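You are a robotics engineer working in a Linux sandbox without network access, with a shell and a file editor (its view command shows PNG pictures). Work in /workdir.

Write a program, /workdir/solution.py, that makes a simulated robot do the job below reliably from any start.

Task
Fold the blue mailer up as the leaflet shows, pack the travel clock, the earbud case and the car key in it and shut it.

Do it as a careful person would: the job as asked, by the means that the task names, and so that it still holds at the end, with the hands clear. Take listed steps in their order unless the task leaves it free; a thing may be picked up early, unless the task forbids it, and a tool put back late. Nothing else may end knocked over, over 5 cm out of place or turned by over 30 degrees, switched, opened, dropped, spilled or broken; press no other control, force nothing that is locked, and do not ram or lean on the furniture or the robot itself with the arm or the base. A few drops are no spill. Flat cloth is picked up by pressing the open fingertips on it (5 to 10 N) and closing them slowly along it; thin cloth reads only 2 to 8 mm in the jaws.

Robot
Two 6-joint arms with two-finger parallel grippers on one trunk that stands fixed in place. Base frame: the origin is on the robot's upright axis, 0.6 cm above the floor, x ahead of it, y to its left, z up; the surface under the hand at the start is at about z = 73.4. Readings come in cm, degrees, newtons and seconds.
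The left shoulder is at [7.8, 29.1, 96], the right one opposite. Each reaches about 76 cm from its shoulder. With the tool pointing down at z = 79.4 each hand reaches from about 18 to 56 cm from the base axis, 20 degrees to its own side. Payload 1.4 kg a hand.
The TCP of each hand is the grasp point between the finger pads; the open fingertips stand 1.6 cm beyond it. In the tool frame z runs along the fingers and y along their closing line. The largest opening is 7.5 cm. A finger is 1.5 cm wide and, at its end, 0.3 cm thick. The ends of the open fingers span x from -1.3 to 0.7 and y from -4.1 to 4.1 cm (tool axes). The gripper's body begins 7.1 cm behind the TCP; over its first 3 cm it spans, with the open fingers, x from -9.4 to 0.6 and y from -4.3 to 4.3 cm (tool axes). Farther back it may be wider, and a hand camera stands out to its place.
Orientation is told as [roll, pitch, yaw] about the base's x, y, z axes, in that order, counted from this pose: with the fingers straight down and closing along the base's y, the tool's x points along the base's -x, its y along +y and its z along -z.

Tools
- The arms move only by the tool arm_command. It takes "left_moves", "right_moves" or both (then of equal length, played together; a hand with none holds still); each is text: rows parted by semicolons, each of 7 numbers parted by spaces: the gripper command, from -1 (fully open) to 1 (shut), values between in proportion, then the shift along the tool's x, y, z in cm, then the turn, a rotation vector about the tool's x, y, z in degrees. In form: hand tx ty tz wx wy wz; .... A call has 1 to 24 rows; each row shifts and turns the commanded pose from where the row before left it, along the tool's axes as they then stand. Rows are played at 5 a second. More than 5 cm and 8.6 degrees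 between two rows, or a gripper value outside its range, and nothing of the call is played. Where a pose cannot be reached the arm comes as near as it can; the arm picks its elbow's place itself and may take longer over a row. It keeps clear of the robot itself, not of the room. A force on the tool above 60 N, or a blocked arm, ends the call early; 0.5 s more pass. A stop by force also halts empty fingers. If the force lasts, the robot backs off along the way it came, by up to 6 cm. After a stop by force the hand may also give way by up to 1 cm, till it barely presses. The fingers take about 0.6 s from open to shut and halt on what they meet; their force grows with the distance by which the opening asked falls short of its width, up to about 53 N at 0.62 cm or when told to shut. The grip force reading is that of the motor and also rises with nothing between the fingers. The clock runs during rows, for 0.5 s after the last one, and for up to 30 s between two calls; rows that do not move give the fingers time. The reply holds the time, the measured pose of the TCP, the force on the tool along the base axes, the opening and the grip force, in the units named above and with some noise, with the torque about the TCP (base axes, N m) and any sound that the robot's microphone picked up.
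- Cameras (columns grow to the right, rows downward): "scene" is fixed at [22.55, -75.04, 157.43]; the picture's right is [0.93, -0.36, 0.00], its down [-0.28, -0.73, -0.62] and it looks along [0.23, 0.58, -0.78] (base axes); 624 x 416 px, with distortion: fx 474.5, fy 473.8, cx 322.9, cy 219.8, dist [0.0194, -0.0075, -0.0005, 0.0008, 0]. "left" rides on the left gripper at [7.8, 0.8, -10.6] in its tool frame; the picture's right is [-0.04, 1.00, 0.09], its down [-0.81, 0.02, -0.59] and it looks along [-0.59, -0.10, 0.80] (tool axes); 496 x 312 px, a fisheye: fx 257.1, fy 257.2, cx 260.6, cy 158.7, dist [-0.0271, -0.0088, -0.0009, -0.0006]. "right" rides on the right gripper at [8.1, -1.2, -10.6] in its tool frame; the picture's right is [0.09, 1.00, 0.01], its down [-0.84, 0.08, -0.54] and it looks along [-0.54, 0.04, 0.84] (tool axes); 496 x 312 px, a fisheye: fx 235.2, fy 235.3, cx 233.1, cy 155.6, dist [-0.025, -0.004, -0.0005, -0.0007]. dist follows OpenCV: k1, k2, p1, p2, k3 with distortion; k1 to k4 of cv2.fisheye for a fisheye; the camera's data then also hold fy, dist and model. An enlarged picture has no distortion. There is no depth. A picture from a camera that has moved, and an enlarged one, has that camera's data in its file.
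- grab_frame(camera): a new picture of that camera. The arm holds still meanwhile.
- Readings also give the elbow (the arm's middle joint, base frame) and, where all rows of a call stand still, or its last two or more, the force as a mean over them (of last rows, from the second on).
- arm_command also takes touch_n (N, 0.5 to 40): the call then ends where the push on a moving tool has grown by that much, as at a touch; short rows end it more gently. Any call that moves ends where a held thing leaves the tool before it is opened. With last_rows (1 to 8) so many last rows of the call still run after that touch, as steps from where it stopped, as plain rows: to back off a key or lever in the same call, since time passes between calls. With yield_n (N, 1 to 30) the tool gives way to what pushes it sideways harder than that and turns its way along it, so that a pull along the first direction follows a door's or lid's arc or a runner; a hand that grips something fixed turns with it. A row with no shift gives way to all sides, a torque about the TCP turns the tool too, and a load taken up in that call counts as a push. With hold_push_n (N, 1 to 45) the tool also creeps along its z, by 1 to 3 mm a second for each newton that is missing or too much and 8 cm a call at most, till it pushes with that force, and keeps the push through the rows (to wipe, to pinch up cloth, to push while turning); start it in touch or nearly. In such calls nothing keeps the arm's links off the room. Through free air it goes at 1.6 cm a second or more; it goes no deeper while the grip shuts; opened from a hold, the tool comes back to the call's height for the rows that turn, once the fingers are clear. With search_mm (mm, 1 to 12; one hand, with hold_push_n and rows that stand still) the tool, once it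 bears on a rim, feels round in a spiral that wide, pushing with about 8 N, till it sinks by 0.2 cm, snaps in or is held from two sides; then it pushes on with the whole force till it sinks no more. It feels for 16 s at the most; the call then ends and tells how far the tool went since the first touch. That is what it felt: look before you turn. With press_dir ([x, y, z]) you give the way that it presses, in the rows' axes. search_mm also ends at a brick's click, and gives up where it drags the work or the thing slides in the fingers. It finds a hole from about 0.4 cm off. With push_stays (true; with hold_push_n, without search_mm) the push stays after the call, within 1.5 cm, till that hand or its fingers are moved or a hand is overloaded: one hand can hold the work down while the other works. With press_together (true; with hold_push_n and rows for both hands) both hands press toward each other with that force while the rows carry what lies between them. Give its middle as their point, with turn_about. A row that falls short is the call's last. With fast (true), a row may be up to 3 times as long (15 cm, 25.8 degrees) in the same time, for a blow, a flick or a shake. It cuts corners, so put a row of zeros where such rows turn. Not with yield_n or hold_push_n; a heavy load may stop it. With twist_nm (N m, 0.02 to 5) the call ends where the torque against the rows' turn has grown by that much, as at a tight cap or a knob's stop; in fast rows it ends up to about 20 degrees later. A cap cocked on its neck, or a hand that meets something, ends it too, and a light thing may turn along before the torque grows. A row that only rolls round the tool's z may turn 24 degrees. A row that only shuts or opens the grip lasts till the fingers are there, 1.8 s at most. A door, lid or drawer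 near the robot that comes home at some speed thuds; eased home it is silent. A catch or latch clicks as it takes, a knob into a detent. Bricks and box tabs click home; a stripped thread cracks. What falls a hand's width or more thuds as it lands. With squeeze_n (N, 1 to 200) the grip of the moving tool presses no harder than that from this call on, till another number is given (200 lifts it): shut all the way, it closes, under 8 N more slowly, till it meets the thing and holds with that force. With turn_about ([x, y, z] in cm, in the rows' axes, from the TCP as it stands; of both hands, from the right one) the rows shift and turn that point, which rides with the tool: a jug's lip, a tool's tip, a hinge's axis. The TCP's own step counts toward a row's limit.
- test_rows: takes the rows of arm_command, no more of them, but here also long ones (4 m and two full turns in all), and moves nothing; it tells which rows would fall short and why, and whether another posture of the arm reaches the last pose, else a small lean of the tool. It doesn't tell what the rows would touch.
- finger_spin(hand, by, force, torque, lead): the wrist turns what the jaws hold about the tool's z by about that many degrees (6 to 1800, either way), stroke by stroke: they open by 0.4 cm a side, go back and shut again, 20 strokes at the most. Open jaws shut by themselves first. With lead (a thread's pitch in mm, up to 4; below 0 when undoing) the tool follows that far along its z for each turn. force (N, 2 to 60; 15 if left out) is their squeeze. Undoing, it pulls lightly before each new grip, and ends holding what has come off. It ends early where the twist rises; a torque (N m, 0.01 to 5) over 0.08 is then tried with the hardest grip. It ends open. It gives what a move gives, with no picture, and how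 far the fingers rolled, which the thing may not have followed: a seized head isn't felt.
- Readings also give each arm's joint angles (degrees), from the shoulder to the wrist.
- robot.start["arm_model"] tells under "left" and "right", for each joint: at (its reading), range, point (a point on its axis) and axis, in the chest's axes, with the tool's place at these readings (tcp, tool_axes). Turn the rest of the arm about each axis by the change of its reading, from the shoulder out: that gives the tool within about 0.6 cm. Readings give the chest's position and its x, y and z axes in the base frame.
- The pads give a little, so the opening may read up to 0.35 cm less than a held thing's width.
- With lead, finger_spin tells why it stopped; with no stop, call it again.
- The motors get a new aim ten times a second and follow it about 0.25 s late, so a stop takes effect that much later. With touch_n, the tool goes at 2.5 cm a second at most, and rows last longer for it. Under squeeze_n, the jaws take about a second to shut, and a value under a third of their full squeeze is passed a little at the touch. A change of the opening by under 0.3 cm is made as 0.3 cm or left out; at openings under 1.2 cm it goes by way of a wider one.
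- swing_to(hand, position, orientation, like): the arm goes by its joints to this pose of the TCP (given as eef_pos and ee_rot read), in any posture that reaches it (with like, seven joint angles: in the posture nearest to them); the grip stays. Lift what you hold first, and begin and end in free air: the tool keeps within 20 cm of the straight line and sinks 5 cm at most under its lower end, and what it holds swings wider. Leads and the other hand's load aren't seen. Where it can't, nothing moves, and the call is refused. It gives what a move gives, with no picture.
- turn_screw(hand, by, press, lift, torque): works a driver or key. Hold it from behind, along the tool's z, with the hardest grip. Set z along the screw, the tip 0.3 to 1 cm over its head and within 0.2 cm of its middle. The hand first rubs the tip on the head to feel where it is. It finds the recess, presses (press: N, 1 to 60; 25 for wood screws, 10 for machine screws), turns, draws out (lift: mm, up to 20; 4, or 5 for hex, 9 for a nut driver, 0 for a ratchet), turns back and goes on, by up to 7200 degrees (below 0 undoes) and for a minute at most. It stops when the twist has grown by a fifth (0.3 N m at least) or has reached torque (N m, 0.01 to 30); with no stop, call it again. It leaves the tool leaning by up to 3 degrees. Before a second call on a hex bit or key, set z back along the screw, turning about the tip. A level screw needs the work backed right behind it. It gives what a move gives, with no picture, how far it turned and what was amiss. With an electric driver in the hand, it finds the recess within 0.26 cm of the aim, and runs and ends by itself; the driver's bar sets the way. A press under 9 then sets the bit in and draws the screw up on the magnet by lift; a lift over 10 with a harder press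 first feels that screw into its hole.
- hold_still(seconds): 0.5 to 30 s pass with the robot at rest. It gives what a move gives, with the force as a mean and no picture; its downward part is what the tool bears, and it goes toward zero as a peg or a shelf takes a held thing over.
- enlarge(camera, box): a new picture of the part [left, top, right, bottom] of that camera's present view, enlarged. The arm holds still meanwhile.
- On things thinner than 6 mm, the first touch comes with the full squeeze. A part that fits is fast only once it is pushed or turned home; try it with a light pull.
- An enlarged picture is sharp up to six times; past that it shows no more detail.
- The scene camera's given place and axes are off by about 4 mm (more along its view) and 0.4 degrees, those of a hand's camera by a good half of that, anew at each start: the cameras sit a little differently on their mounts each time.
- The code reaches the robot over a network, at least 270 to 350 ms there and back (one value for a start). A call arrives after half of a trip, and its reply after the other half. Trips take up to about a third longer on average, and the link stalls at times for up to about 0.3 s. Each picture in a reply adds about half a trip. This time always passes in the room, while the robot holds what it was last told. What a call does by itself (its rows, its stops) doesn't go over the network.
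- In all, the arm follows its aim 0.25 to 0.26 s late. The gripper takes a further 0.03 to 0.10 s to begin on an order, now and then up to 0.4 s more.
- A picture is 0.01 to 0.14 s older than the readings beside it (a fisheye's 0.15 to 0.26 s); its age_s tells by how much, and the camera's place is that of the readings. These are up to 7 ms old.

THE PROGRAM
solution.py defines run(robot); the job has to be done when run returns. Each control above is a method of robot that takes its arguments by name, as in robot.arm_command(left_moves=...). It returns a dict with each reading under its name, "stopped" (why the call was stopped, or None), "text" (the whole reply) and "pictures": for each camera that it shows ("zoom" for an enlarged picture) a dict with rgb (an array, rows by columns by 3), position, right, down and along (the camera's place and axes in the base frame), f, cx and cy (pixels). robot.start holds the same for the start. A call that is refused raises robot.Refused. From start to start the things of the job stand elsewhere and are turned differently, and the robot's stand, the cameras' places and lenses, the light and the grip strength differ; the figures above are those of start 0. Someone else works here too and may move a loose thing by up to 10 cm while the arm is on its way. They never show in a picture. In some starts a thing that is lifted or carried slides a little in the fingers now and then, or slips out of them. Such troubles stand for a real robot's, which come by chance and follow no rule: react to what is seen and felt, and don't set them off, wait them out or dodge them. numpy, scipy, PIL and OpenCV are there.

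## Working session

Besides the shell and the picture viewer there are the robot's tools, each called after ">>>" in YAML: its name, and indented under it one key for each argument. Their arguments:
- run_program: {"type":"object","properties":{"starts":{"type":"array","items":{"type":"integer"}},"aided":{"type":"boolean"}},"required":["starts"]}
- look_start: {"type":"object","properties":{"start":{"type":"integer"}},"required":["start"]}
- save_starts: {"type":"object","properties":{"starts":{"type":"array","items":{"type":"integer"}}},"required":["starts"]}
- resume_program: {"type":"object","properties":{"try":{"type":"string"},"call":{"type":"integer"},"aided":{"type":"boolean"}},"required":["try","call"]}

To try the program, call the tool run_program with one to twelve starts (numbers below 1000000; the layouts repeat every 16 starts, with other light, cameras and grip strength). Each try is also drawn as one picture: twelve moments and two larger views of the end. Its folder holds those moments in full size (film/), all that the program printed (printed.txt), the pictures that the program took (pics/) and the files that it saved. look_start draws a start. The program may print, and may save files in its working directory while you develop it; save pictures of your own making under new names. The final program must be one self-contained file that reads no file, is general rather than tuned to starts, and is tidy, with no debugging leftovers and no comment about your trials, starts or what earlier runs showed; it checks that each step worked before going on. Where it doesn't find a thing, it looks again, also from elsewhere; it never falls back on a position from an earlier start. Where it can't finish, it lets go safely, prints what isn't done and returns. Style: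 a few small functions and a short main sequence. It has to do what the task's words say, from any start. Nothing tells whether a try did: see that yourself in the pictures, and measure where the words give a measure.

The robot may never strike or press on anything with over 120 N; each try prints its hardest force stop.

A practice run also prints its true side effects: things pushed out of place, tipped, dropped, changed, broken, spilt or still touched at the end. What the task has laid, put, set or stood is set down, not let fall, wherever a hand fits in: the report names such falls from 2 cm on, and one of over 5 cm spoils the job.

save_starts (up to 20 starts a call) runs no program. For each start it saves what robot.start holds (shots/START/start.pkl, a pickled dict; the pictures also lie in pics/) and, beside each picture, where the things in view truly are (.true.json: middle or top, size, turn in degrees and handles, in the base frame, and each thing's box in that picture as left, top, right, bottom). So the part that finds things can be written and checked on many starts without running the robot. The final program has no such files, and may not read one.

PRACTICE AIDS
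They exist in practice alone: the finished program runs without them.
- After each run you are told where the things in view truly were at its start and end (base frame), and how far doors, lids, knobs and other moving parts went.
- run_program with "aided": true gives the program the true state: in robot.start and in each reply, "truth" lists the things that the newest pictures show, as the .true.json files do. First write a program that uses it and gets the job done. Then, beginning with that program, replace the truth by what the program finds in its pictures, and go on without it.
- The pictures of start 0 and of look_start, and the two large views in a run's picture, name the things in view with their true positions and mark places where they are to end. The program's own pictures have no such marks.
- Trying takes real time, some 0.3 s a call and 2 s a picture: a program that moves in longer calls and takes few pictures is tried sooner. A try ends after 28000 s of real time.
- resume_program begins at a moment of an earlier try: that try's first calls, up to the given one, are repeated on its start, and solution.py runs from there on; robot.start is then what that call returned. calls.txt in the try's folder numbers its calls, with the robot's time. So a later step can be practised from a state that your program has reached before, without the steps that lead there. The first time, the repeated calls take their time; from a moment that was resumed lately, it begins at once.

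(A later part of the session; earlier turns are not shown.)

>>> resume_program:
  try: "064_start9"
  call: 211
  aided: true

```text
start 9: the program ran to its end; ended at 447 s after 64 calls; force stops 0; side effects: none; picture: runs/065_start9/film.png
truly, at the start (base frame, cm): blue mailer middle [45.7, -8.9, 74.5], turned -32.0 degrees; travel clock middle [33.7, 18.9, 75.3], turned 125.0 degrees; blue mailer inside top [45.9, -8.6, 74.7], turned -32.0 degrees; earbud case middle [45.5, 25.3, 75.5], turned 83.0 degrees; car key middle [28.8, -40.8, 75.2], turned -50.0 degrees; blue mailer front wall middle [40.9, -16.5, 74.5], turned to 0.0 degrees (shut 90.0, open 0.0); blue mailer left front ear middle [30.7, -10.0, 74.5], turned to -0.0 degrees (shut 90.0, open 0.0); blue mailer left inner wall middle [28.9, 1.7, 74.5], turned to 0.0 degrees (shut 90.0, open 0.0); blue mailer left wall top middle [31.8, -0.1, 74.5], turned to 0.0 degrees (shut 90.0, open 0.0); blue mailer left outer wall middle [34.7, -2.0, 74.5], turned to -0.0 degrees (shut 90.0, open 0.0); blue mailer right front ear middle [51.2, -22.9, 74.5], turned to -0.0 degrees (shut 90.0, open 0.0); blue mailer left back ear middle [40.2, 5.1, 74.5], turned to 0.0 degrees (shut 90.0, open 0.0); blue mailer right outer wall middle [56.7, -15.8, 74.5], turned to -0.0 degrees (shut 90.0, open 0.0); blue mailer left lid wing middle [46.0, 12.2, 74.5], turned to 0.0 degrees (shut 90.0, open 0.0); blue mailer back wall middle [50.6, -1.2, 74.5], turned to -0.0 degrees (shut 90.0, open 0.0); blue mailer right wall top middle [59.7, -17.7, 74.5], turned to 0.0 degrees (shut 90.0, open 0.0)
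truly, at the end (base frame, cm): blue mailer middle [38.9, -2.2, 74.5], turned -3.0 degrees; travel clock middle [38.6, 41.6, 75.3], turned 110.0 degrees; blue mailer inside top [38.9, -1.8, 74.7], turned -3.0 degrees; earbud case middle [48.8, 38.1, 75.5], turned 114.0 degrees; car key middle [28.8, -40.8, 75.2], turned -50.0 degrees; blue mailer left lid wing middle [28.7, 16.3, 74.6], turned to 0.6 degrees (shut 90.0, open 0.0); blue mailer left front ear middle [26.3, -10.2, 75.9], turned to 0.0 degrees (shut 90.0, open 0.0); blue mailer tuck flap middle [40.1, 23.9, 75.8], turned to 27.2 degrees (shut 90.0, open 0.0); blue mailer front wall middle [38.4, -10.9, 76.0], turned to 27.4 degrees (shut 90.0, open 0.0); blue mailer lid middle [39.7, 15.7, 74.5], turned to 0.0 degrees (shut 90.0, open 0.0); blue mailer left back ear middle [27.2, 7.3, 74.5], turned to 0.1 degrees (shut 90.0, open 0.0); blue mailer back wall middle [39.3, 6.8, 74.5], turned to -0.0 degrees (shut 90.0, open 0.0); blue mailer left outer wall middle [25.9, -1.6, 74.5], turned to 0.0 degrees (shut 90.0, open 0.0); blue mailer left wall top middle [22.4, -1.4, 74.5], turned to -0.0 degrees (shut 90.0, open 0.0); blue mailer right front ear middle [50.5, -11.4, 75.9], turned to 0.1 degrees (shut 90.0, open 0.0); blue mailer right lid wing middle [50.8, 15.2, 74.5], turned to 0.1 degrees (shut 90.0, open 0.0)
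truly, parts that move: blue mailer front wall turns from 90 (shut) to 0 (open) degrees: 0 at the start, 0 to 59.4 on the way, 27.4 at the end; blue mailer left front ear turns from 90 (shut) to 0 (open) degrees: -0 at the start, -0 to -0 on the way, 0 at the end; blue mailer left inner wall turns from 90 (shut) to 0 (open) degrees: 0 at the start, 0 to 0 on the way, 0 at the end; blue mailer left wall top turns from 90 (shut) to 0 (open) degrees: 0 at the start, 0 to 0 on the way, -0 at the end; blue mailer left outer wall turns from 90 (shut) to 0 (open) degrees: -0 at the start, -0 to -0 on the way, 0 at the end; blue mailer right front ear turns from 90 (shut) to 0 (open) degrees: -0 at the start, -0 to 0.1 on the way, 0.1 at the end; blue mailer left back ear turns from 90 (shut) to 0 (open) degrees: 0 at the start, 0 to 0.1 on the way, 0.1 at the end; blue mailer right outer wall turns from 90 (shut) to 0 (open) degrees: -0 at the start, -0 to -0 on the way, 0 at the end
edge [-0.  -0.   0.  -0.1]  ([-3.8, 0.6, -1.0], [3.0, -2.4, 36.8]) ([-2.9, -9.5, 0.2], [-1.9, -15.8, 2.4])
0 [-0.  -0.   0.  -0.1]  ([-3.8, 0.6, -1.0], [2.7, -0.1, 38.2]) ([-2.9, -9.4, 0.3], [-0.5, -15.6, 0.8])
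5 [-0.   0.   0.   0.1] F=3 ([-3.8, 0.6, -1.0], [2.0, -1.0, 37.6]) ([-2.8, -9.4, 0.6], [-2.0, -13.9, -1.6])
12 [-0.   0.   0.   0.1] F=10 ([-3.8, 0.6, -1.0], [2.3, -0.9, 37.3]) ([-2.9, -9.3, 1.4], [-2.3, -15.8, -3.0])
20 [-0.   0.1  0.   0.1] F=18 ([-3.8, 0.6, -1.0], [3.0, -1.1, 35.1]) ([-2.9, -9.0, 2.3], [-2.4, -15.8, 0.0])
35 [-0.   0.1  0.   0.1] F=32 ([-3.8, 0.6, -1.0], [2.8, -2.7, 35.7]) ([-2.9, -8.5, 3.7], [-2.0, -15.1, 2.6])
50 [-0.   0.1  0.   0.1] F=46 ([-3.8, 0.6, -1.0], [3.7, -1.7, 35.3]) ([-3.0, -7.6, 4.7], [-1.3, -13.7, 7.7])
65 [-0.   0.1  0.  -0.1] F=59 ([-3.8, 0.6, -1.0], [2.7, -2.2, 34.7]) ([-3.0, -6.6, 5.5], [-2.7, -10.2, 8.9])
rest [-0.   0.1  0.  -0.1] F=27 ([-3.8, 0.6, -1.0], [3.4, -1.7, 35.1]) ([-3.0, -12.1, 9.2], [0.2, 1.6, -1.0])
start   #243 (38.4 -2.1 -3) F=27
edge [-0. -0.  0. -0.] w-=1 ([-1.4, 26.9, 0.2], [1.0, 12.0, 6.6]) ([-2.3, 17.3, -1.6], [2.5, 1.5, 39.1])
0 [-0. -0.  0. -0.] w-=1 ([-1.4, 26.9, 0.3], [0.7, 12.3, 1.5]) ([-2.3, 17.3, -1.6], [1.7, 0.9, 39.1])
5 [-0. -0.  0. -0.] flap=2 w-=1 ([-1.4, 26.8, 0.5], [1.9, 12.2, -1.2]) ([-2.3, 17.3, -1.6], [1.6, 1.6, 37.6])
12 [-0. -0.  0. -0.] flap=9 w-=1 ([-1.4, 26.8, 1.2], [0.8, 12.8, -0.7]) ([-2.3, 17.3, -1.6], [2.0, 0.9, 39.3])
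20 [-0. -0.  0. -0.] flap=18 w-=1 ([-1.4, 26.5, 2.1], [1.0, 13.3, -0.9]) ([-2.3, 17.3, -1.6], [1.7, 1.1, 37.8])
35 [-0. -0.  0. -0.] flap=32 w-=1 ([-1.4, 26.0, 3.3], [1.7, 13.1, 2.8]) ([-2.3, 17.3, -1.6], [2.1, 3.3, 37.3])
50 [-0. -0.  0. -0.] flap=45 w-=1 ([-1.4, 25.2, 4.3], [1.5, 11.0, 6.2]) ([-2.3, 17.3, -1.6], [3.4, 4.1, 35.7])
65 [-0. -0.  0. -0.] flap=59 w-=1 ([-1.4, 24.2, 5.0], [0.6, 10.3, 10.2]) ([-2.3, 17.3, -1.6], [3.7, 3.1, 35.7])
rest [-0. -0.  0. -0.] flap=27 w-=1 ([-1.5, 29.4, 9.2], [1.2, 0.5, -0.3]) ([-2.3, 17.3, -1.6], [2.6, 3.4, 36.0])
start   #275 (38.4 -2.0 -3) flap=27
calls 275 cpu 1 clock 445.5
```

```bash
cd /workdir && wc -l src/* dev/*.py && cat src/0_head.py src/1_arm.py
```

```text
    78 src/0_head.py
   235 src/1_arm.py
    76 src/2_mailer.py
   121 src/3_camera.py
   168 src/5_cell.py
    11 src/6_survey.py
   311 src/7_fold.py
   209 src/8_pack.py
    90 src/9_main.py
    22 dev/L.py
    35 dev/base0.py
    13 dev/build.py
    21 dev/dry.py
    43 dev/dry2.py
    19 dev/e1.py
    24 dev/e2.py
    24 dev/ed.py
    75 dev/exp.py
    26 dev/fitflat.py
   102 dev/h2.py
   169 dev/hooks.py
    77 dev/kin.py
     9 dev/mock.py
    84 dev/model.py
    10 dev/mont.py
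   308 dev/ops.py
    32 dev/opt.py
    71 dev/phys.py
    16 dev/pr.py
    53 dev/sim.py
    13 dev/t.py
     1 dev/th8.py
    44 dev/util.py
  2590 total
"""Fold the blue mailer, pack the clock, the earbud case and the key in it, and shut it.

Lengths are in cm, angles in degrees, forces in N. Poses are 4 x 4 matrices. The mailer's frame has its origin in
the middle of its base, u along the front wall, v toward the lid and z up. The folding steps are written for a
left hand 'l' and a right hand 'r'; with Cell.mirrored set they are played as their mirror image.
"""
from collections import namedtuple
from itertools import product

import cv2
import numpy as np
from scipy.ndimage import map_coordinates
from scipy.optimize import least_squares
from scipy.spatial import cKDTree
from scipy.spatial.transform import Rotation


class Stuck(Exception):
    """A step did not go as planned."""


# ---------------------------------------------------------------- geometry

MIRROR_X = np.diag([-1., 1, 1, 1])
MIRROR_Y = np.diag([1., -1, 1, 1])


def cs(angle):
    return np.array([np.cos(np.radians(angle)), np.sin(np.radians(angle))])


def unit(v):
    return np.asarray(v, float) / (np.linalg.norm(v, axis=-1, keepdims=True) + 1e-12)


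def pose(place=(0, 0, 0), turn=(0, 0, 0)):
    T = np.eye(4)
    T[:3, :3], T[:3, 3] = cv2.Rodrigues(np.radians(np.asarray(turn, float)))[0], place
    return T


def about(point, turn):
    T = pose(point, turn)
    T[:3, 3] -= T[:3, :3] @ point
    return T


def inv(T):
    return np.linalg.inv(T)


def apply(T, points):
    return np.asarray(points, float) @ T[:3, :3].T + T[:3, 3]


def yaw_of(T):
    return np.degrees(np.arctan2(T[1, 0], T[0, 0]))


def numbers(T):
    """The shift and the rotation vector of a pose."""
    return np.concatenate([T[:3, 3], Rotation.from_matrix(T[:3, :3]).as_rotvec(degrees=True)])


def change(A, B):
    """The shift and the turn that lead from A to B, in the outer axes."""
    return np.concatenate([B[:3, 3] - A[:3, 3], numbers(B @ inv(A))[3:]])


def changed(A, by):
    return pose(by[:3]) @ about(A[:3, 3], by[3:]) @ A


def distance(A, B):
    """How far and by what angle two poses are apart."""
    return np.linalg.norm(change(A, B).reshape(2, 3), axis=1)


# ---------------------------------------------------------------- the arm's model

HANDS = ('left', 'right')
SIDE = {'left': 1, 'right': -1}
DOWN = np.diag([-1., 1, -1, 1])
TIP = np.array([-.3, 0, 1.6])
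LOWEST, HIGHEST = np.array([[-148, -88, 22, -88, 2, -118], [173, 118, 175, 88, 178, 118]])
STIFFNESS = np.array([206, 226, 257, 11, 11, 8.4])  # of the joints, N m per radian
# The left arm at the joint angles REST: axes, points on them, the links' masses and their centres, the tool.
REST = np.array([0, 0, 90, 90, 90, 0])
AXES = np.array([[0., 0, -1], [0, 1, 0], [0, 1, 0], [0, 1, 0], [1, 0, 0], [0, 0, 1]])
PIVOTS = np.array([[6, 30, 96], [8, 30, 96], [8, 30, 122.4], [32.5, 30, 128.4], [32.5, 30, 121], [32.5, 30, 121]])
MASSES = np.array([0, 1.4, 1, .45, .4, .6])
CENTRES = np.array([[6, 30, 96], [8, 30, 109], [20, 30, 127], [35, 30, 122], [32.5, 30, 118], [32, 30, 113]])
TOOL = pose([28.11, 30, 104.37]) @ DOWN
# Balls that fill the arm: (link, x, y, z, radius) at REST, and (finger, x, y, z, radius) in the tool's frame.
ARM_BALLS = np.array([(4, 32.5, 30, 121, 3.8), (3, 39.3, 30, 121, 4), (3, 32.5, 30, 128.4, 4.2)]
                     + [(2, x, 30, 128.4, 3.6) for x in (27, 22, 17, 12)])
TOOL_BALLS = np.array([(f, x, f * y, z, r) for f in (-1, 1) for x, y, z, r in
                       [(-.3, 0, 1, .6), (-1.2, .3, -.5, 1.3), (-2, .7, -2.8, 2), (-2, 1.3, -5.3, 2.2), (-6.5, 1.3, -5.5, 2.4)]]
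                      + [(0, x, y, -7.7, 2.6) for x in (-1.5, -7.4) for y in (-2.3, 2.3)]
                      + [(0, -4.4, 0, -11, 3.2), (0, 3, 0, -12, 1), (0, 8.4, 0, -11.7, 2.2)])
RADII = np.r_[TOOL_BALLS[:, 4], ARM_BALLS[:, 4]]


def joints(hand, T):
    """The joint angles that give this pose of the tool."""
    if hand == 'right':
        T = MIRROR_Y @ T @ MIRROR_Y
    x, y, z, place = T[:3].T
    wrist = place - 16.63 * z - 4.39 * x - PIVOTS[0]
    swing = np.arctan2(wrist[1], wrist[0])
    out, side = np.array([np.cos(swing), np.sin(swing), 0]), np.array([-np.sin(swing), np.cos(swing), 0])
    pitch = np.arctan2(z @ out, z[2]) % (2 * np.pi)
    fifth = out * np.cos(pitch) - [0, 0, np.sin(pitch)]
    far, up = wrist @ out - 2 - 7.4 * np.sin(pitch), wrist[2] - 7.4 * np.cos(pitch)
    cosine = (far ** 2 + up ** 2 - 26.4 ** 2 - 25.22 ** 2) / (2 * 26.4 * 25.22)
    bend = np.arccos(np.clip(cosine, -1, 1)) - max(cosine - 1, 0)
    shoulder = np.arctan2(far, up) - np.arctan2(25.22 * np.sin(bend), 26.4 + 25.22 * np.cos(bend))
    elbow = bend + np.arctan2(6, 24.5)
    return np.degrees([-swing, shoulder, elbow, pitch - shoulder - elbow, np.arccos(np.clip(-z @ side, -1, 1)),
                       np.arctan2(fifth @ y, fifth @ x)])


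def links(q):
    """How each link of the left arm has moved from REST."""
    moves = [np.eye(4)]
    for axis, pivot, angle in zip(AXES, PIVOTS, q - REST):
        moves.append(moves[-1] @ about(pivot, axis * angle))
    return np.array(moves[1:])


def carried(moves, points):
    return np.einsum('nij,nj->ni', moves[:, :3, :3], points) + moves[:, :3, 3]


def tool_pose(hand, q):
    T = links(q)[-1] @ TOOL
    return MIRROR_Y @ T @ MIRROR_Y if hand == 'right' else T


def true_pose(hand, read, error):
    """Where the tool truly is. error holds the joints' offsets, their sag under load and the shoulder's offset."""
    q = joints(hand, read)
    moves = links(q)
    pivots, beyond = carried(moves, PIVOTS), np.triu(MASSES)
    axes = carried(moves, PIVOTS + AXES) - pivots
    lever = beyond @ carried(moves, CENTRES) - beyond.sum(1)[:, None] * pivots
    load = .0981 * (lever[:, 0] * axes[:, 1] - lever[:, 1] * axes[:, 0])
    return pose(error[12:15]) @ about([30, 0, 80], error[15:18]) @ tool_pose(hand, q + error[:6] + error[6:12] * load) \
        @ inv(tool_pose(hand, q)) @ read


def pressing(hand, T, force):
    """The pose to command so that the soft joints press with this force when the fingertip is held at T."""
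    if not np.any(force):
        return T
    q = joints(hand, T)
    A = tool_pose(hand, q)
    levers = np.array([apply(tool_pose(hand, q + .1 * d), TIP) - apply(A, TIP) for d in np.eye(6)]) / np.radians(10)
    return tool_pose(hand, q + np.degrees(levers @ force / STIFFNESS)) @ inv(A) @ T


def margin(hand, T, offsets=0):
    q = joints(hand, T) - offsets
    return min((q - LOWEST).min(), (HIGHEST - q).min())


def eased(hand, T, need=3):
    """T, tilted about the fingertip as far as the joints' limits ask for."""
    for _ in range(16):
        now, tip = margin(hand, T), apply(T, TIP)
        if now >= need:
            break
        slope = np.array([margin(hand, about(tip, turn) @ T) - now for turn in np.eye(3) * .2]) / .2
        T = about(tip, unit(slope) * min(1.5, (need + .2 - now) / (np.linalg.norm(slope) + 1e-6))) @ T
    return T


def balls(hand, T, gap):
    arm = carried(links(joints(hand, T))[ARM_BALLS[:, 0].astype(int)], ARM_BALLS[:, 1:4]) * [1, SIDE[hand], 1]
    return np.vstack([apply(T, TOOL_BALLS[:, 1:4] + TOOL_BALLS[:, :1] * [0, gap / 2, 0]), arm])


def room_to_chest(B):
    plate = np.linalg.norm(np.maximum(np.abs(B - [3, 0, 81.5]) - [14, 41, 3.5], 0), axis=1)
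    shoulder = np.hypot(np.maximum(np.hypot(B[:, 0] - 6, np.abs(B[:, 1]) - 30) - 5.5, 0), np.maximum(B[:, 2] - 100, 0))
    return (np.minimum(plate, shoulder) - RADII).min()


def room_between(A, B):
    return (np.linalg.norm(A[:, None] - B, axis=2) - RADII - RADII[:, None]).min()


def between(hand, A, B, step, turn):
    """Poses on the way from A to B. Through a wide turn the tool goes round the way that the joints do."""
    by, (far, angle) = change(A, B), distance(A, B)
    count = max(1, int(np.ceil(max(far / step, angle / turn))))
    shares = np.arange(1, count + 1) / count
    if angle < 40:
        return [changed(A, s * by) for s in shares]
    first, last, way = joints(hand, A), joints(hand, B), [A]
    for s in np.linspace(0, 1, count * 4 // 3 + 1)[1:-1]:
        T = tool_pose(hand, first + s * (last - first))
        T[:3, 3] = A[:3, 3] + s * by[:3]
        way += between(hand, way[-1], T, step, turn)
    return way[1:] + between(hand, way[-1], B, step, turn)


# ---------------------------------------------------------------- moving the arms

Key = namedtuple('Key', 'pose gap push', defaults=(0, (0, 0, 0)))


def key(point, lean=(0, 0), head=-90, gap=0, finger=0, push=(0, 0, 0)):
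    """A pose by its fingertips' place (finger +-1: one finger's), the tool's lean and the way its camera stands out."""
    T = pose(point, [-lean[1], lean[0], 0]) @ pose(turn=[0, 0, head + 180]) @ DOWN
    return Key(T @ pose(-TIP - [0, finger * gap / 2, 0]), gap, push)


def on(T, k):
    return k._replace(pose=T @ k.pose)


def shifted(k, *by):
    return on(pose(by), k)


def opened(k, gap):
    return Key(k.pose, gap)


def drawn_back(k, by):
    return Key(k.pose @ pose([0, 0, -by]), k.gap)


class Arms:
    """Both arms, told and read in true poses of the base frame."""

    def __init__(self, robot):
        self.robot, self.reply, self.heard = robot, robot.start, ''
        self.aim = {h: Key(self.read(h), min(7.5, self.gap(h))) for h in HANDS}
        self.error = {'left': np.zeros(24), 'right': np.zeros(24), 'scene': np.zeros(6)}
        self.trim = {h: np.zeros(6) for h in HANDS}

    def read(self, hand):
        turn = Rotation.from_euler('xyz', self.reply[hand + '_ee_rot'], degrees=True).as_rotvec(degrees=True)
        return pose(self.reply[hand + '_eef_pos'], turn) @ DOWN

    def pose(self, hand):
        return true_pose(hand, self.read(hand), self.error[hand])

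    def gap(self, hand):
        return max(0., self.reply[hand + '_finger_gap'])

    def command(self, hand, k):
        T = k.pose
        for _ in range(3):
            T = T @ inv(true_pose(hand, T, self.error[hand])) @ k.pose
        return eased(hand, changed(pressing(hand, T, k.push), self.trim[hand]))

    def plan(self, hand, keys, step, turn):
        rows = [self.aim[hand]]
        for k in keys:
            way = between(hand, rows[-1].pose, self.command(hand, k), step, turn)
            rows += map(Key, [eased(hand, T) for T in way], np.linspace(rows[-1].gap, k.gap, len(way) + 1)[1:])
        if min(margin(hand, row.pose) for row in rows[1:]) < 0:
            raise Stuck('a pose is out of reach')
        return rows[1:]

    def move(self, paths, step=3, turn=8, wait=0, **options):
        """Lead each hand through its list of keys. Returns whether a touch that was asked for ended the move."""
        plans = {h: self.plan(h, keys, step, turn) for h, keys in paths.items()}
        todo = [{h: rows[min(i, len(rows) - 1)] for h, rows in plans.items()} for i in range(max(map(len, plans.values())) + wait)]
        while todo:
            todo = self.play(todo, options)
            stopped = self.reply['stopped'] or ''
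            if 'as was asked' in stopped:
                return True
            if 'out of reach' in self.reply['text'] or stopped and 'left the tool' not in stopped:
                raise Stuck(stopped or 'the arm fell short')
        return False

    def sync(self, hand):
        """In free air the tool rests at its commanded pose; bring the record of that pose in line with it."""
        off = change(self.aim[hand].pose, self.read(hand))
        share = 1 if (np.abs(off) > np.repeat([.5, 1.3], 3)).any() else .2
        self.aim[hand] = Key(changed(self.aim[hand].pose, share * off), self.aim[hand].gap)

    def play(self, todo, options):
        """Send as many rows as one call takes, and return those that are still to be played."""
        rows = [self.aim]
        for row in todo:
            last = rows[-1]
            count = int(max((distance(last[h].pose, k.pose) / [4.9, 8.5]).max() for h, k in row.items())) + 1
            rows += [{h: Key(changed(last[h].pose, change(last[h].pose, k.pose) * (i + 1) / count), k.gap) for h, k in row.items()}
                     for i in range(count)]
        done = min(24, len(rows) - 1)
        moves = {h + '_moves': '; '.join(row_text(a[h], b[h]) for a, b in zip(rows[:done], rows[1:])) for h in todo[0]}
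        self.reply = self.robot.arm_command(**moves, **options)
        self.heard += self.reply.get('heard') or ''
        if not self.reply['stopped'] and 'out of reach' not in self.reply['text']:
            self.aim = {**self.aim, **rows[done]}
            return rows[done + 1:]
        told = self.reply['text'].partition('stopped in row ')[2].split()
        if told and told[0].isdigit():
            done = min(done, int(told[0]))
        self.aim = {**self.aim, **{h: Key(self.read(h), k.gap) for h, k in rows[done].items()}}
        return rows[done:]


def row_text(a, b):
    return ' '.join('%.4f' % v for v in (np.clip(1 - b.gap / 3.75, -1, 1), *numbers(inv(a.pose) @ b.pose)))
```

```bash
cd /workdir && cat src/2_mailer.py src/3_camera.py src/5_cell.py src/6_survey.py
```

```text
# ---------------------------------------------------------------- the mailer's model

Panel = namedtuple('Panel', 'parent pivot axis corners')


def cut_blank():
    """The panels of the flat blank. The names of the paired ones end in + or -, after the sign of their u."""
    def both(half):
        return np.array(half + [(-u, v) for u, v in half[::-1]])

    panels = {'base': Panel(None, (0, 0), (0, 0), both([(9.83, -5.9), (9.83, 5.9)])),
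              'front': Panel('base', (0, -5.9), (-1, 0), both([(9.48, -12.19), (9.48, -5.9)])),
              'back': Panel('base', (0, 5.9), (1, 0), both([(9.48, 5.9), (9.48, 12.21)])),
              'lid': Panel('back', (0, 12.21), (1, 0), both([(8.72, 12.21), (8.72, 23.67)])),
              'flap': Panel('lid', (0, 23.67), (1, 0), both([(8.26, 23.67), (8.26, 27.3), (7.97, 28.35), (7.1, 29.18), (6.05, 29.43)]))}
    ear = np.array([(9.48, 6.24), (14.6, 6.24), (15.03, 6.66), (15.03, 10.44), (12.5, 11.84), (9.48, 12)])
    wing = [(8.69, 12.54), (9.6, 12.67), (10.6, 13.08), (11.7, 13.95), (13, 15.45), (14.14, 17.38), (14.14, 21.15), (8.69, 23.03)]
    for sign, s in (('+', 1), ('-', -1)):
        for name, parent, corners in (
                ('front ear', 'front', ear[::-1] * [1, -1]), ('back ear', 'back', ear), ('wing', 'lid', wing),
                ('outer', 'base', [(9.83, -6.06), (16.12, -6.06), (16.12, 6.06), (9.83, 6.06)]),
                ('top', 'outer' + sign, [(16.12, -5.66), (16.82, -5.63), (16.82, 5.63), (16.12, 5.66)]),
                ('inner', 'top' + sign, [(16.82, -5.63), (22.96, -5.32), (22.96, 5.32), (16.82, 5.63)])):
            panels[name + sign] = Panel(parent, (s * corners[0][0], 0), (0, -s), (np.array(corners) * [s, 1])[::s])
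    return panels


def rim_of(corners, spacing):
    """Points along a polygon, each with its outward normal."""
    points, normals = [], []
    for a, b in zip(corners, np.roll(corners, -1, 0)):
        count = max(1, round(np.linalg.norm(b - a) / spacing))
        points += [[*(a + (b - a) * (i + .5) / count), 0] for i in range(count)]
        normals += [unit([b[1] - a[1], a[0] - b[0], 0])] * count
    return np.array(points), np.array(normals)


def outside(corners, points):
    """How far points lie outside a convex polygon; negative within it."""
    normals = unit((np.roll(corners, -1, 0) - corners)[:, ::-1] * [1, -1])
    return (points[..., :2] @ normals.T - (corners * normals).sum(1)).max(-1)


def outline_of(panels):
    points, normals = map(np.vstack, zip(*[rim_of(p.corners, .4) for p in panels]))
    free = np.min([outside(p.corners, points + d * normals) for p in panels for d in (.2, .9)], 0) > .1
    return points[free], normals[free]


def fill_of(corners):
    grid = np.array(list(product(range(-23, 24), range(-12, 30), [0])))
    return np.vstack([grid[outside(corners, grid) < -.3], rim_of(corners, 1)[0]])


PANELS = cut_blank()
HINGES = list(PANELS)[1:]
OUTLINE, OUTWARD = outline_of(PANELS.values())
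FILL = {name: fill_of(p.corners) for name, p in PANELS.items()}


def fold(name, angles):
    """Where the given angles of the hinges take a panel."""
    p = PANELS[name]
    if p.parent is None:
        return np.eye(4)
    return fold(p.parent, angles) @ about([*p.pivot, 0], np.array([*p.axis, 0]) * angles.get(name, 0))


def spot(name, angles, *point):
    """A point of the flat blank after folding; angles lists those of the hinges from the base out to its panel."""
    chain = [name]
    while len(chain) < len(angles):
        chain.insert(0, PANELS[chain[0]].parent)
    return apply(fold(name, dict(zip(chain, angles))), point)


# ---------------------------------------------------------------- pictures

class Picture:
    """A picture with its lens, and the readings of the arms as it was taken."""

    def __init__(self, arms, camera, box=None):
        reply = arms.robot.grab_frame(camera=camera) if box is None else arms.robot.enlarge(camera=camera, box=box)
        self.camera, self.data = camera, reply['pictures'][camera if box is None else 'zoom']
        self.hands = {h: Key(arms.read(h), arms.gap(h)) for h in HANDS}
        self.given = np.eye(4)
        self.given[:3] = np.transpose([self.data[k] for k in ('right', 'down', 'along', 'position')])
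        self.given = pose(*numbers(self.given).reshape(2, 3))
        self.pose = self.placed(arms.error[camera])

    def placed(self, error):
        """The camera's true pose, given the errors of its arm and of its mount."""
        T = self.given @ pose(error[-6:-3], error[-3:])
        if self.camera == 'scene':
            return T
        read = self.hands[self.camera].pose
        return true_pose(self.camera, read, error) @ inv(read) @ T

    def pixels(self, points, camera_pose=None):
        d = self.data
        x, y, z = np.moveaxis(apply(inv(self.pose if camera_pose is None else camera_pose), points), -1, 0)
        if d.get('model') == 'fisheye':
            off = np.hypot(x, y) + 1e-9
            angle = np.minimum(np.arctan2(off, z), 1.5)
            gain = angle * np.polyval([*d['dist'][::-1], 1], angle ** 2) / off
        else:
            z = np.maximum(z, .1)
            square, (k1, k2) = np.minimum((x * x + y * y) / z ** 2, 1), d.get('dist', (0, 0))[:2]
            gain = (1 + k1 * square + k2 * square ** 2) / z
        return np.stack([d['cx'] + d['f'] * gain * x, d['cy'] + d.get('fy', d['f']) * gain * y], -1)

    def colours(self, blur=.7):
        return cv2.GaussianBlur(self.data['rgb'].astype(np.float32), (0, 0), blur)


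def blueness(rgb):
    return (rgb[..., 2] - rgb[..., 0]) / (rgb[..., 2] + rgb[..., 0] + 20)


def sample(image, pixels, beyond=0):
    return map_coordinates(image, [pixels[..., 1], pixels[..., 0]], order=1, cval=beyond)


def from_above(picture, z, middle, half, scale):
    """The picture laid on a level plane, rows along x and columns along y; black where it shows nothing."""
    xs, ys = [m + np.arange(-h * scale, h * scale + 1) / scale for m, h in zip(middle, half)]
    pixels = picture.pixels(np.stack(np.broadcast_arrays(xs[:, None], ys, z), -1)).astype(np.float32)
    return cv2.remap(picture.colours(), pixels, None, cv2.INTER_LINEAR)


# ---------------------------------------------------------------- the flat blank as a calibration target

ERROR_SIZES = np.r_[[2] * 6, .3, .3, .3, 1, 1, 1, [1] * 6, [.2] * 6]


def find_blank(pictures, z):
    """The rough pose of the flat blank, or None: its shape is slid over what is blue as seen from above."""
    middle, half = np.array([40, 0]), np.array([60, 90])
    blue = np.array([blueness(from_above(p, z, middle, half, 1)) for p in pictures])
    votes = ((blue > .2).sum(0) - (blue < -.15).sum(0)) / np.maximum(1, ((blue > .2) | (blue < -.15)).sum(0))
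    found = []
    for yaw in range(-180, 180, 3):
        shape = np.zeros((63, 63), np.float32)
        for p in PANELS.values():
            corners = p.corners @ pose(turn=[0, 0, yaw])[:2, :2].T + 31
            cv2.fillConvexPoly(shape, np.int32(corners[:, ::-1] * 16), 1, shift=4)
        match = cv2.matchTemplate(votes.astype(np.float32), shape, cv2.TM_CCORR) / shape.sum()
        found.append((match.max(), yaw, *np.unravel_index(match.argmax(), match.shape)))
    match, yaw, *cell = max(found)
    return pose([*(middle - half + cell + 31), z], [0, 0, yaw]) if match > .45 else None


def sight_blank(picture, blank, reaches):
    """The camera's pose in the blank's frame from the blank's outline, and weights that tell how sure it is; or None."""
    blue, camera, points = blueness(picture.colours()), inv(blank) @ picture.pose, OUTLINE + [0, 0, .15]
    for reach in reaches:
        at = picture.pixels(points, camera)
        across = unit((picture.pixels(points + .1 * np.cross([0, 0, 1], OUTWARD), camera) - at)[:, ::-1] * [-1, 1])
        steps = np.arange(-reach - 2, reach + 2.1, .25)
        line = sample(blue, at[:, None] + steps[:, None] * across[:, None])
        drop = np.where((line[:, :-16] > .1) & (line[:, 16:] < -.06), line[:, 5:-11] - line[:, 11:-5], 0)
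        seen = drop.max(1) > .08
        if seen.sum() < 70:
            return None
        edge = at + steps[8:-8][drop.argmax(1)][:, None] * across

        def misses(x):
            off = picture.pixels(points[seen], camera @ pose(x[:3], x[3:])) - edge[seen]
            return np.r_[(off * across[seen]).sum(1), x * reach / 30]
        fit = least_squares(misses, np.zeros(6), loss='soft_l1', f_scale=reach / 6, max_nfev=8)
        camera = camera @ pose(fit.x[:3], fit.x[3:])
    if np.median(np.abs(fit.fun)) > .6:
        return None
    spread = 3 * inv(fit.jac.T @ fit.jac) + np.diag([.04] * 3 + [.12] * 3) ** 2
    return camera, inv(np.linalg.cholesky(spread))


def fit_errors(arms, pictures, blank, reaches):
    """Set the errors of arms and cameras so that all pictures agree. Returns the blank's pose and the share that do."""
    sights = [(p, *s) for p in pictures if (s := sight_blank(p, blank, reaches))]

    def parts(x):
        return {'left': x[:24], 'right': x[24:48], 'scene': x[48:54]}, blank @ pose(x[54:57], [0, 0, x[57]])

    def misses(x):
        error, M = parts(x)
        return np.r_[np.ravel([weights @ numbers(inv(M @ camera) @ p.placed(error[p.camera])) for p, camera, weights in sights]),
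                     x / np.r_[ERROR_SIZES, ERROR_SIZES, .4, .4, .8, .4, .4, .4, 5, 5, 2, 10]]
    x = np.r_[arms.error['left'], arms.error['right'], arms.error['scene'], 0, 0, 0, 0]
    slopes = (np.array([misses(x + .01 * d) for d in np.eye(58)]) - misses(x)).T / .01
    fit = least_squares(misses, x, lambda _: slopes.copy(), loss='soft_l1', f_scale=2, max_nfev=30)
    arms.error, blank = parts(fit.x)
    for p in pictures:
        p.pose = p.placed(arms.error[p.camera])
    return blank, (np.abs(fit.fun[:-58]).reshape(-1, 6).max(1) < 6).sum() / len(pictures)


# ---------------------------------------------------------------- the work cell

EYES = ((23, 31, 30), (40, 38, 25), (28, 48, 27))  # where the left hand's camera goes to see the mailer; z is over the table


def gaze(eye, target, gap=7.5):
    """The pose at which a hand's camera stands at the eye and sees the target past its fingertips."""
    ray = unit(np.subtract(target, eye))
    T = pose(eye)
    T[:3, 1], T[:3, 2] = unit(np.cross([0, 0, 1], ray)), ray
    T[:3, 0] = np.cross(T[:3, 1], ray)
    return Key(T @ pose(turn=[0, 19, 0]) @ pose([-8, 0, 10.6]), gap)


class Cell:
    """What is known of the table and the mailer, and the hands' moves in the mailer's frame."""

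    def __init__(self, robot):
        self.arms, self.random = Arms(robot), np.random.default_rng(0)
        self.box, self.angles, self.mirrored = None, dict.fromkeys(HINGES, 0.), False
        self.level, self.ahead = 74., 0.  # height of the card on the table; how much farther out the table makes us work
        self.held = dict.fromkeys(HANDS)

    def hand(self, role):
        return role if role in HANDS else HANDS[(role == 'r') != self.mirrored]

    def hinge(self, name):
        return name.translate(str.maketrans('+-', '-+')) if self.mirrored else name

    def angle(self, name):
        return self.angles[self.hinge(name)]

    def expect(self, angles):
        self.angles.update({self.hinge(name): angle for name, angle in angles.items()})

    def station(self, x, y, yaw):
        T = pose([x + self.ahead, y, self.level], [0, 0, yaw])
        return MIRROR_Y @ T @ MIRROR_X if self.mirrored else T

    def placed(self, role, k, box=None):
        """A key in the base frame. Keys for 'l' and 'r' are in the mailer's frame, those for 'left' and 'right' are not."""
        if role in HANDS:
            return k
        M = (self.box if box is None else box) @ (MIRROR_X if self.mirrored else np.eye(4))
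        return Key(M @ k.pose @ (MIRROR_Y if self.mirrored else np.eye(4)), k.gap, M[:3, :3] @ k.push)

    def go(self, role, *keys, **options):
        return self.arms.move({self.hand(role): [self.placed(role, k) for k in keys]}, **options)

    def ease(self, role, *keys, box=None):
        """How well a hand gets to all these keys; below zero it does not."""
        hand, worst = self.hand(role), 9
        for k in keys:
            T = self.placed(role, k, box).pose
            worst = min(worst, margin(hand, T, self.arms.error[hand][:6]) / 4 - 1)
            worst = min(worst, room_to_chest(balls(hand, T, k.gap)) - 1.5) if worst > 0 else worst
        return worst

    def travel(self, role, k, make_way=True):
        """Go to a key through free air, by a detour if the straight way is not clear."""
        hand, k = self.hand(role), self.placed(role, k)
        other, start = HANDS[hand == 'left'], self.arms.pose(hand)
        if not self.held[other] and room_between(balls(hand, *k[:2]), balls(other, self.arms.pose(other), 7.5)) < 4 and make_way:
            self.stand_by(other, 2)
        neighbour = balls(other, self.arms.pose(other), self.arms.gap(other))
        card = cKDTree([[0, 0, 0]] if self.box is None else np.vstack([apply(self.box @ fold(n, self.angles), FILL[n]) for n in PANELS]))

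        def room(T):
            B = balls(hand, T, max(k.gap, self.arms.gap(hand)))
            return min(room_to_chest(B), room_between(B, neighbour), (card.query(B)[0] - RADII).min(),
                       (B[:, 2] - RADII).min() - self.level - 1.5, margin(hand, T, self.arms.error[hand][:6]) / 3 + 2)

        def lack(stops):
            worst = 0
            for T in (T for A, B in zip([start] + stops, stops) for T in between(hand, A, B, 3, 12)):
                worst = max(worst, min(2.5, *(free + .2 * distance(T, end) @ [1, .2] for end, free in ends)) - .4 - room(T))
                if worst >= least:
                    break
            return worst
        ends, way, least = [(T, room(T)) for T in (start, k.pose)], None, 2
        straight = between(hand, start, k.pose, 3, 12)
        for spread in np.arange(150) ** .6:
            via = changed(straight[self.random.integers(len(straight))], spread * self.random.normal([0, 0, .3, 0, 0, 0], [.6] * 3 + [1] * 3))
            stops = [via, k.pose] if spread else [k.pose]
            if least > 0 and (short := lack(stops)) < least:
                way, least = stops, short
        if way is None:
            raise Stuck('no free way for the %s hand' % hand)
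        self.go(hand, *[Key(T, k.gap) for T in way], step=4.5, wait=1)
        self.arms.sync(hand)

    def let_go(self, role):
        """Open the jaws a little and draw the tool back along itself."""
        hand = self.hand(role)
        here = Key(self.arms.pose(hand), min(7.5, self.arms.gap(hand) + (2.5 if self.arms.gap(hand) > .1 else 0)))
        self.held[hand], self.arms.trim[hand] = None, np.zeros(6)
        back = max((by for by in (2, 4, 6, 7.5) if self.ease(hand, drawn_back(here, by)) > -1), default=0)
        self.go(hand, here, here, here, drawn_back(here, back), squeeze_n=200)

    def stand_by(self, role, eye=0):
        hand = self.hand(role)
        if self.held[hand]:
            self.let_go(hand)
        x, y, z = EYES[eye]
        self.travel(hand, gaze([x + self.ahead, y * SIDE[hand], z + self.level], [40 + self.ahead, 3 * SIDE[hand], 5 + self.level]), False)

    def check_grip(self, role, what, least=.1, most=.5):
        if not least < self.arms.gap(self.hand(role)) < most:
            raise Stuck('the %s is not in the jaws' % what)
        self.held[self.hand(role)] = what

    def overview(self):
        """The scene camera's picture, enlarged round the mailer."""
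        points = np.vstack([apply(self.box @ fold(n, self.angles), FILL[n]) for n in PANELS])
        pixels = self.scene.pixels(np.vstack([points + [x, y, 0] for x, y in product((-4, 4), repeat=2)]))
        size = self.scene.data['rgb'].shape[1::-1]
        return Picture(self.arms, 'scene', np.clip([pixels.min(0), pixels.max(0)], 0, size).ravel().tolist())

    def pictures(self, eyes=(1, 0)):
        pictures = []
        for hand in sorted(HANDS, key=lambda h: -self.arms.pose(h)[2, 3]):
            for eye in [None] if self.held[hand] else eyes:
                if eye is not None:
                    self.stand_by(hand, eye)
                pictures.append(Picture(self.arms, hand))
        return pictures + [self.overview()]


def calibration_views(c, hand, count=18):
    """Pictures of the flat blank from poses like those that the folding will use."""
    here, keys = Picture(c.arms, hand), []
    mount, outline = inv(c.arms.pose(hand)) @ here.pose, apply(c.box, OUTLINE[::5])
    height, width = here.data['rgb'].shape[:2]
    for attempt in range(6000):
        x, y, z, lean_x, lean_y, head = c.random.uniform([28, -10, 8, -45, -10, 60], [50, 28, 22, 10, 60, 230])
        k = key([x, y * SIDE[hand], z + c.level], (lean_x, lean_y * SIDE[hand]), head * SIDE[hand], 7.5)
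        pixels = here.pixels(outline, k.pose @ mount) / [width, height]
        if len(keys) < count and (np.abs(pixels - [.5, .25]) < [.42, .25]).all(1).mean() > .55 - attempt / 8000 and c.ease(hand, k) > 1.5:
            keys.append(k)
    pictures = [here]
    while keys:
        keys.sort(key=lambda k: -distance(k.pose, c.arms.pose(hand)) @ [2, 1])
        c.travel(hand, keys.pop())
        pictures.append(Picture(c.arms, hand))
    c.stand_by(hand)
    return pictures


def calibrate(c):
    """Find the blank, and measure on it where the hands and the cameras truly are."""
    for attempt in range(3):
        pictures = []
        for eye, hand in product((1, 0), HANDS):
            c.stand_by(hand, eye)
            pictures.append(Picture(c.arms, hand))
        c.scene = Picture(c.arms, 'scene')
        c.box = find_blank(pictures + [c.scene], c.level)
        if c.box is None:
            continue
        pictures += [c.overview()] + calibration_views(c, 'left') + calibration_views(c, 'right') + [c.scene]
        for reaches in ((40, 30, 20, 12, 8, 5, 3, 3), (10, 5, 3, 3)):
            c.box, agreeing = fit_errors(c.arms, pictures, c.box, reaches)
        c.level = c.box[2, 3]
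        if agreeing > .75:
            return
    raise Stuck('the flat mailer could not be made out')


# ---------------------------------------------------------------- the table and the things on it

Thing = namedtuple('Thing', 'name place yaw')  # yaw: the way that its length lies
WIDTHS = {'earbud case': (3.4, 5.2), 'car key': (2.7, 4.3), 'travel clock': (4, 6.2)}  # what the jaws may read on each


def turn_between(a, b):
    period = 90 if a.name == 'travel clock' else 180
    return (b.yaw - a.yaw + period / 2) % period - period / 2
```

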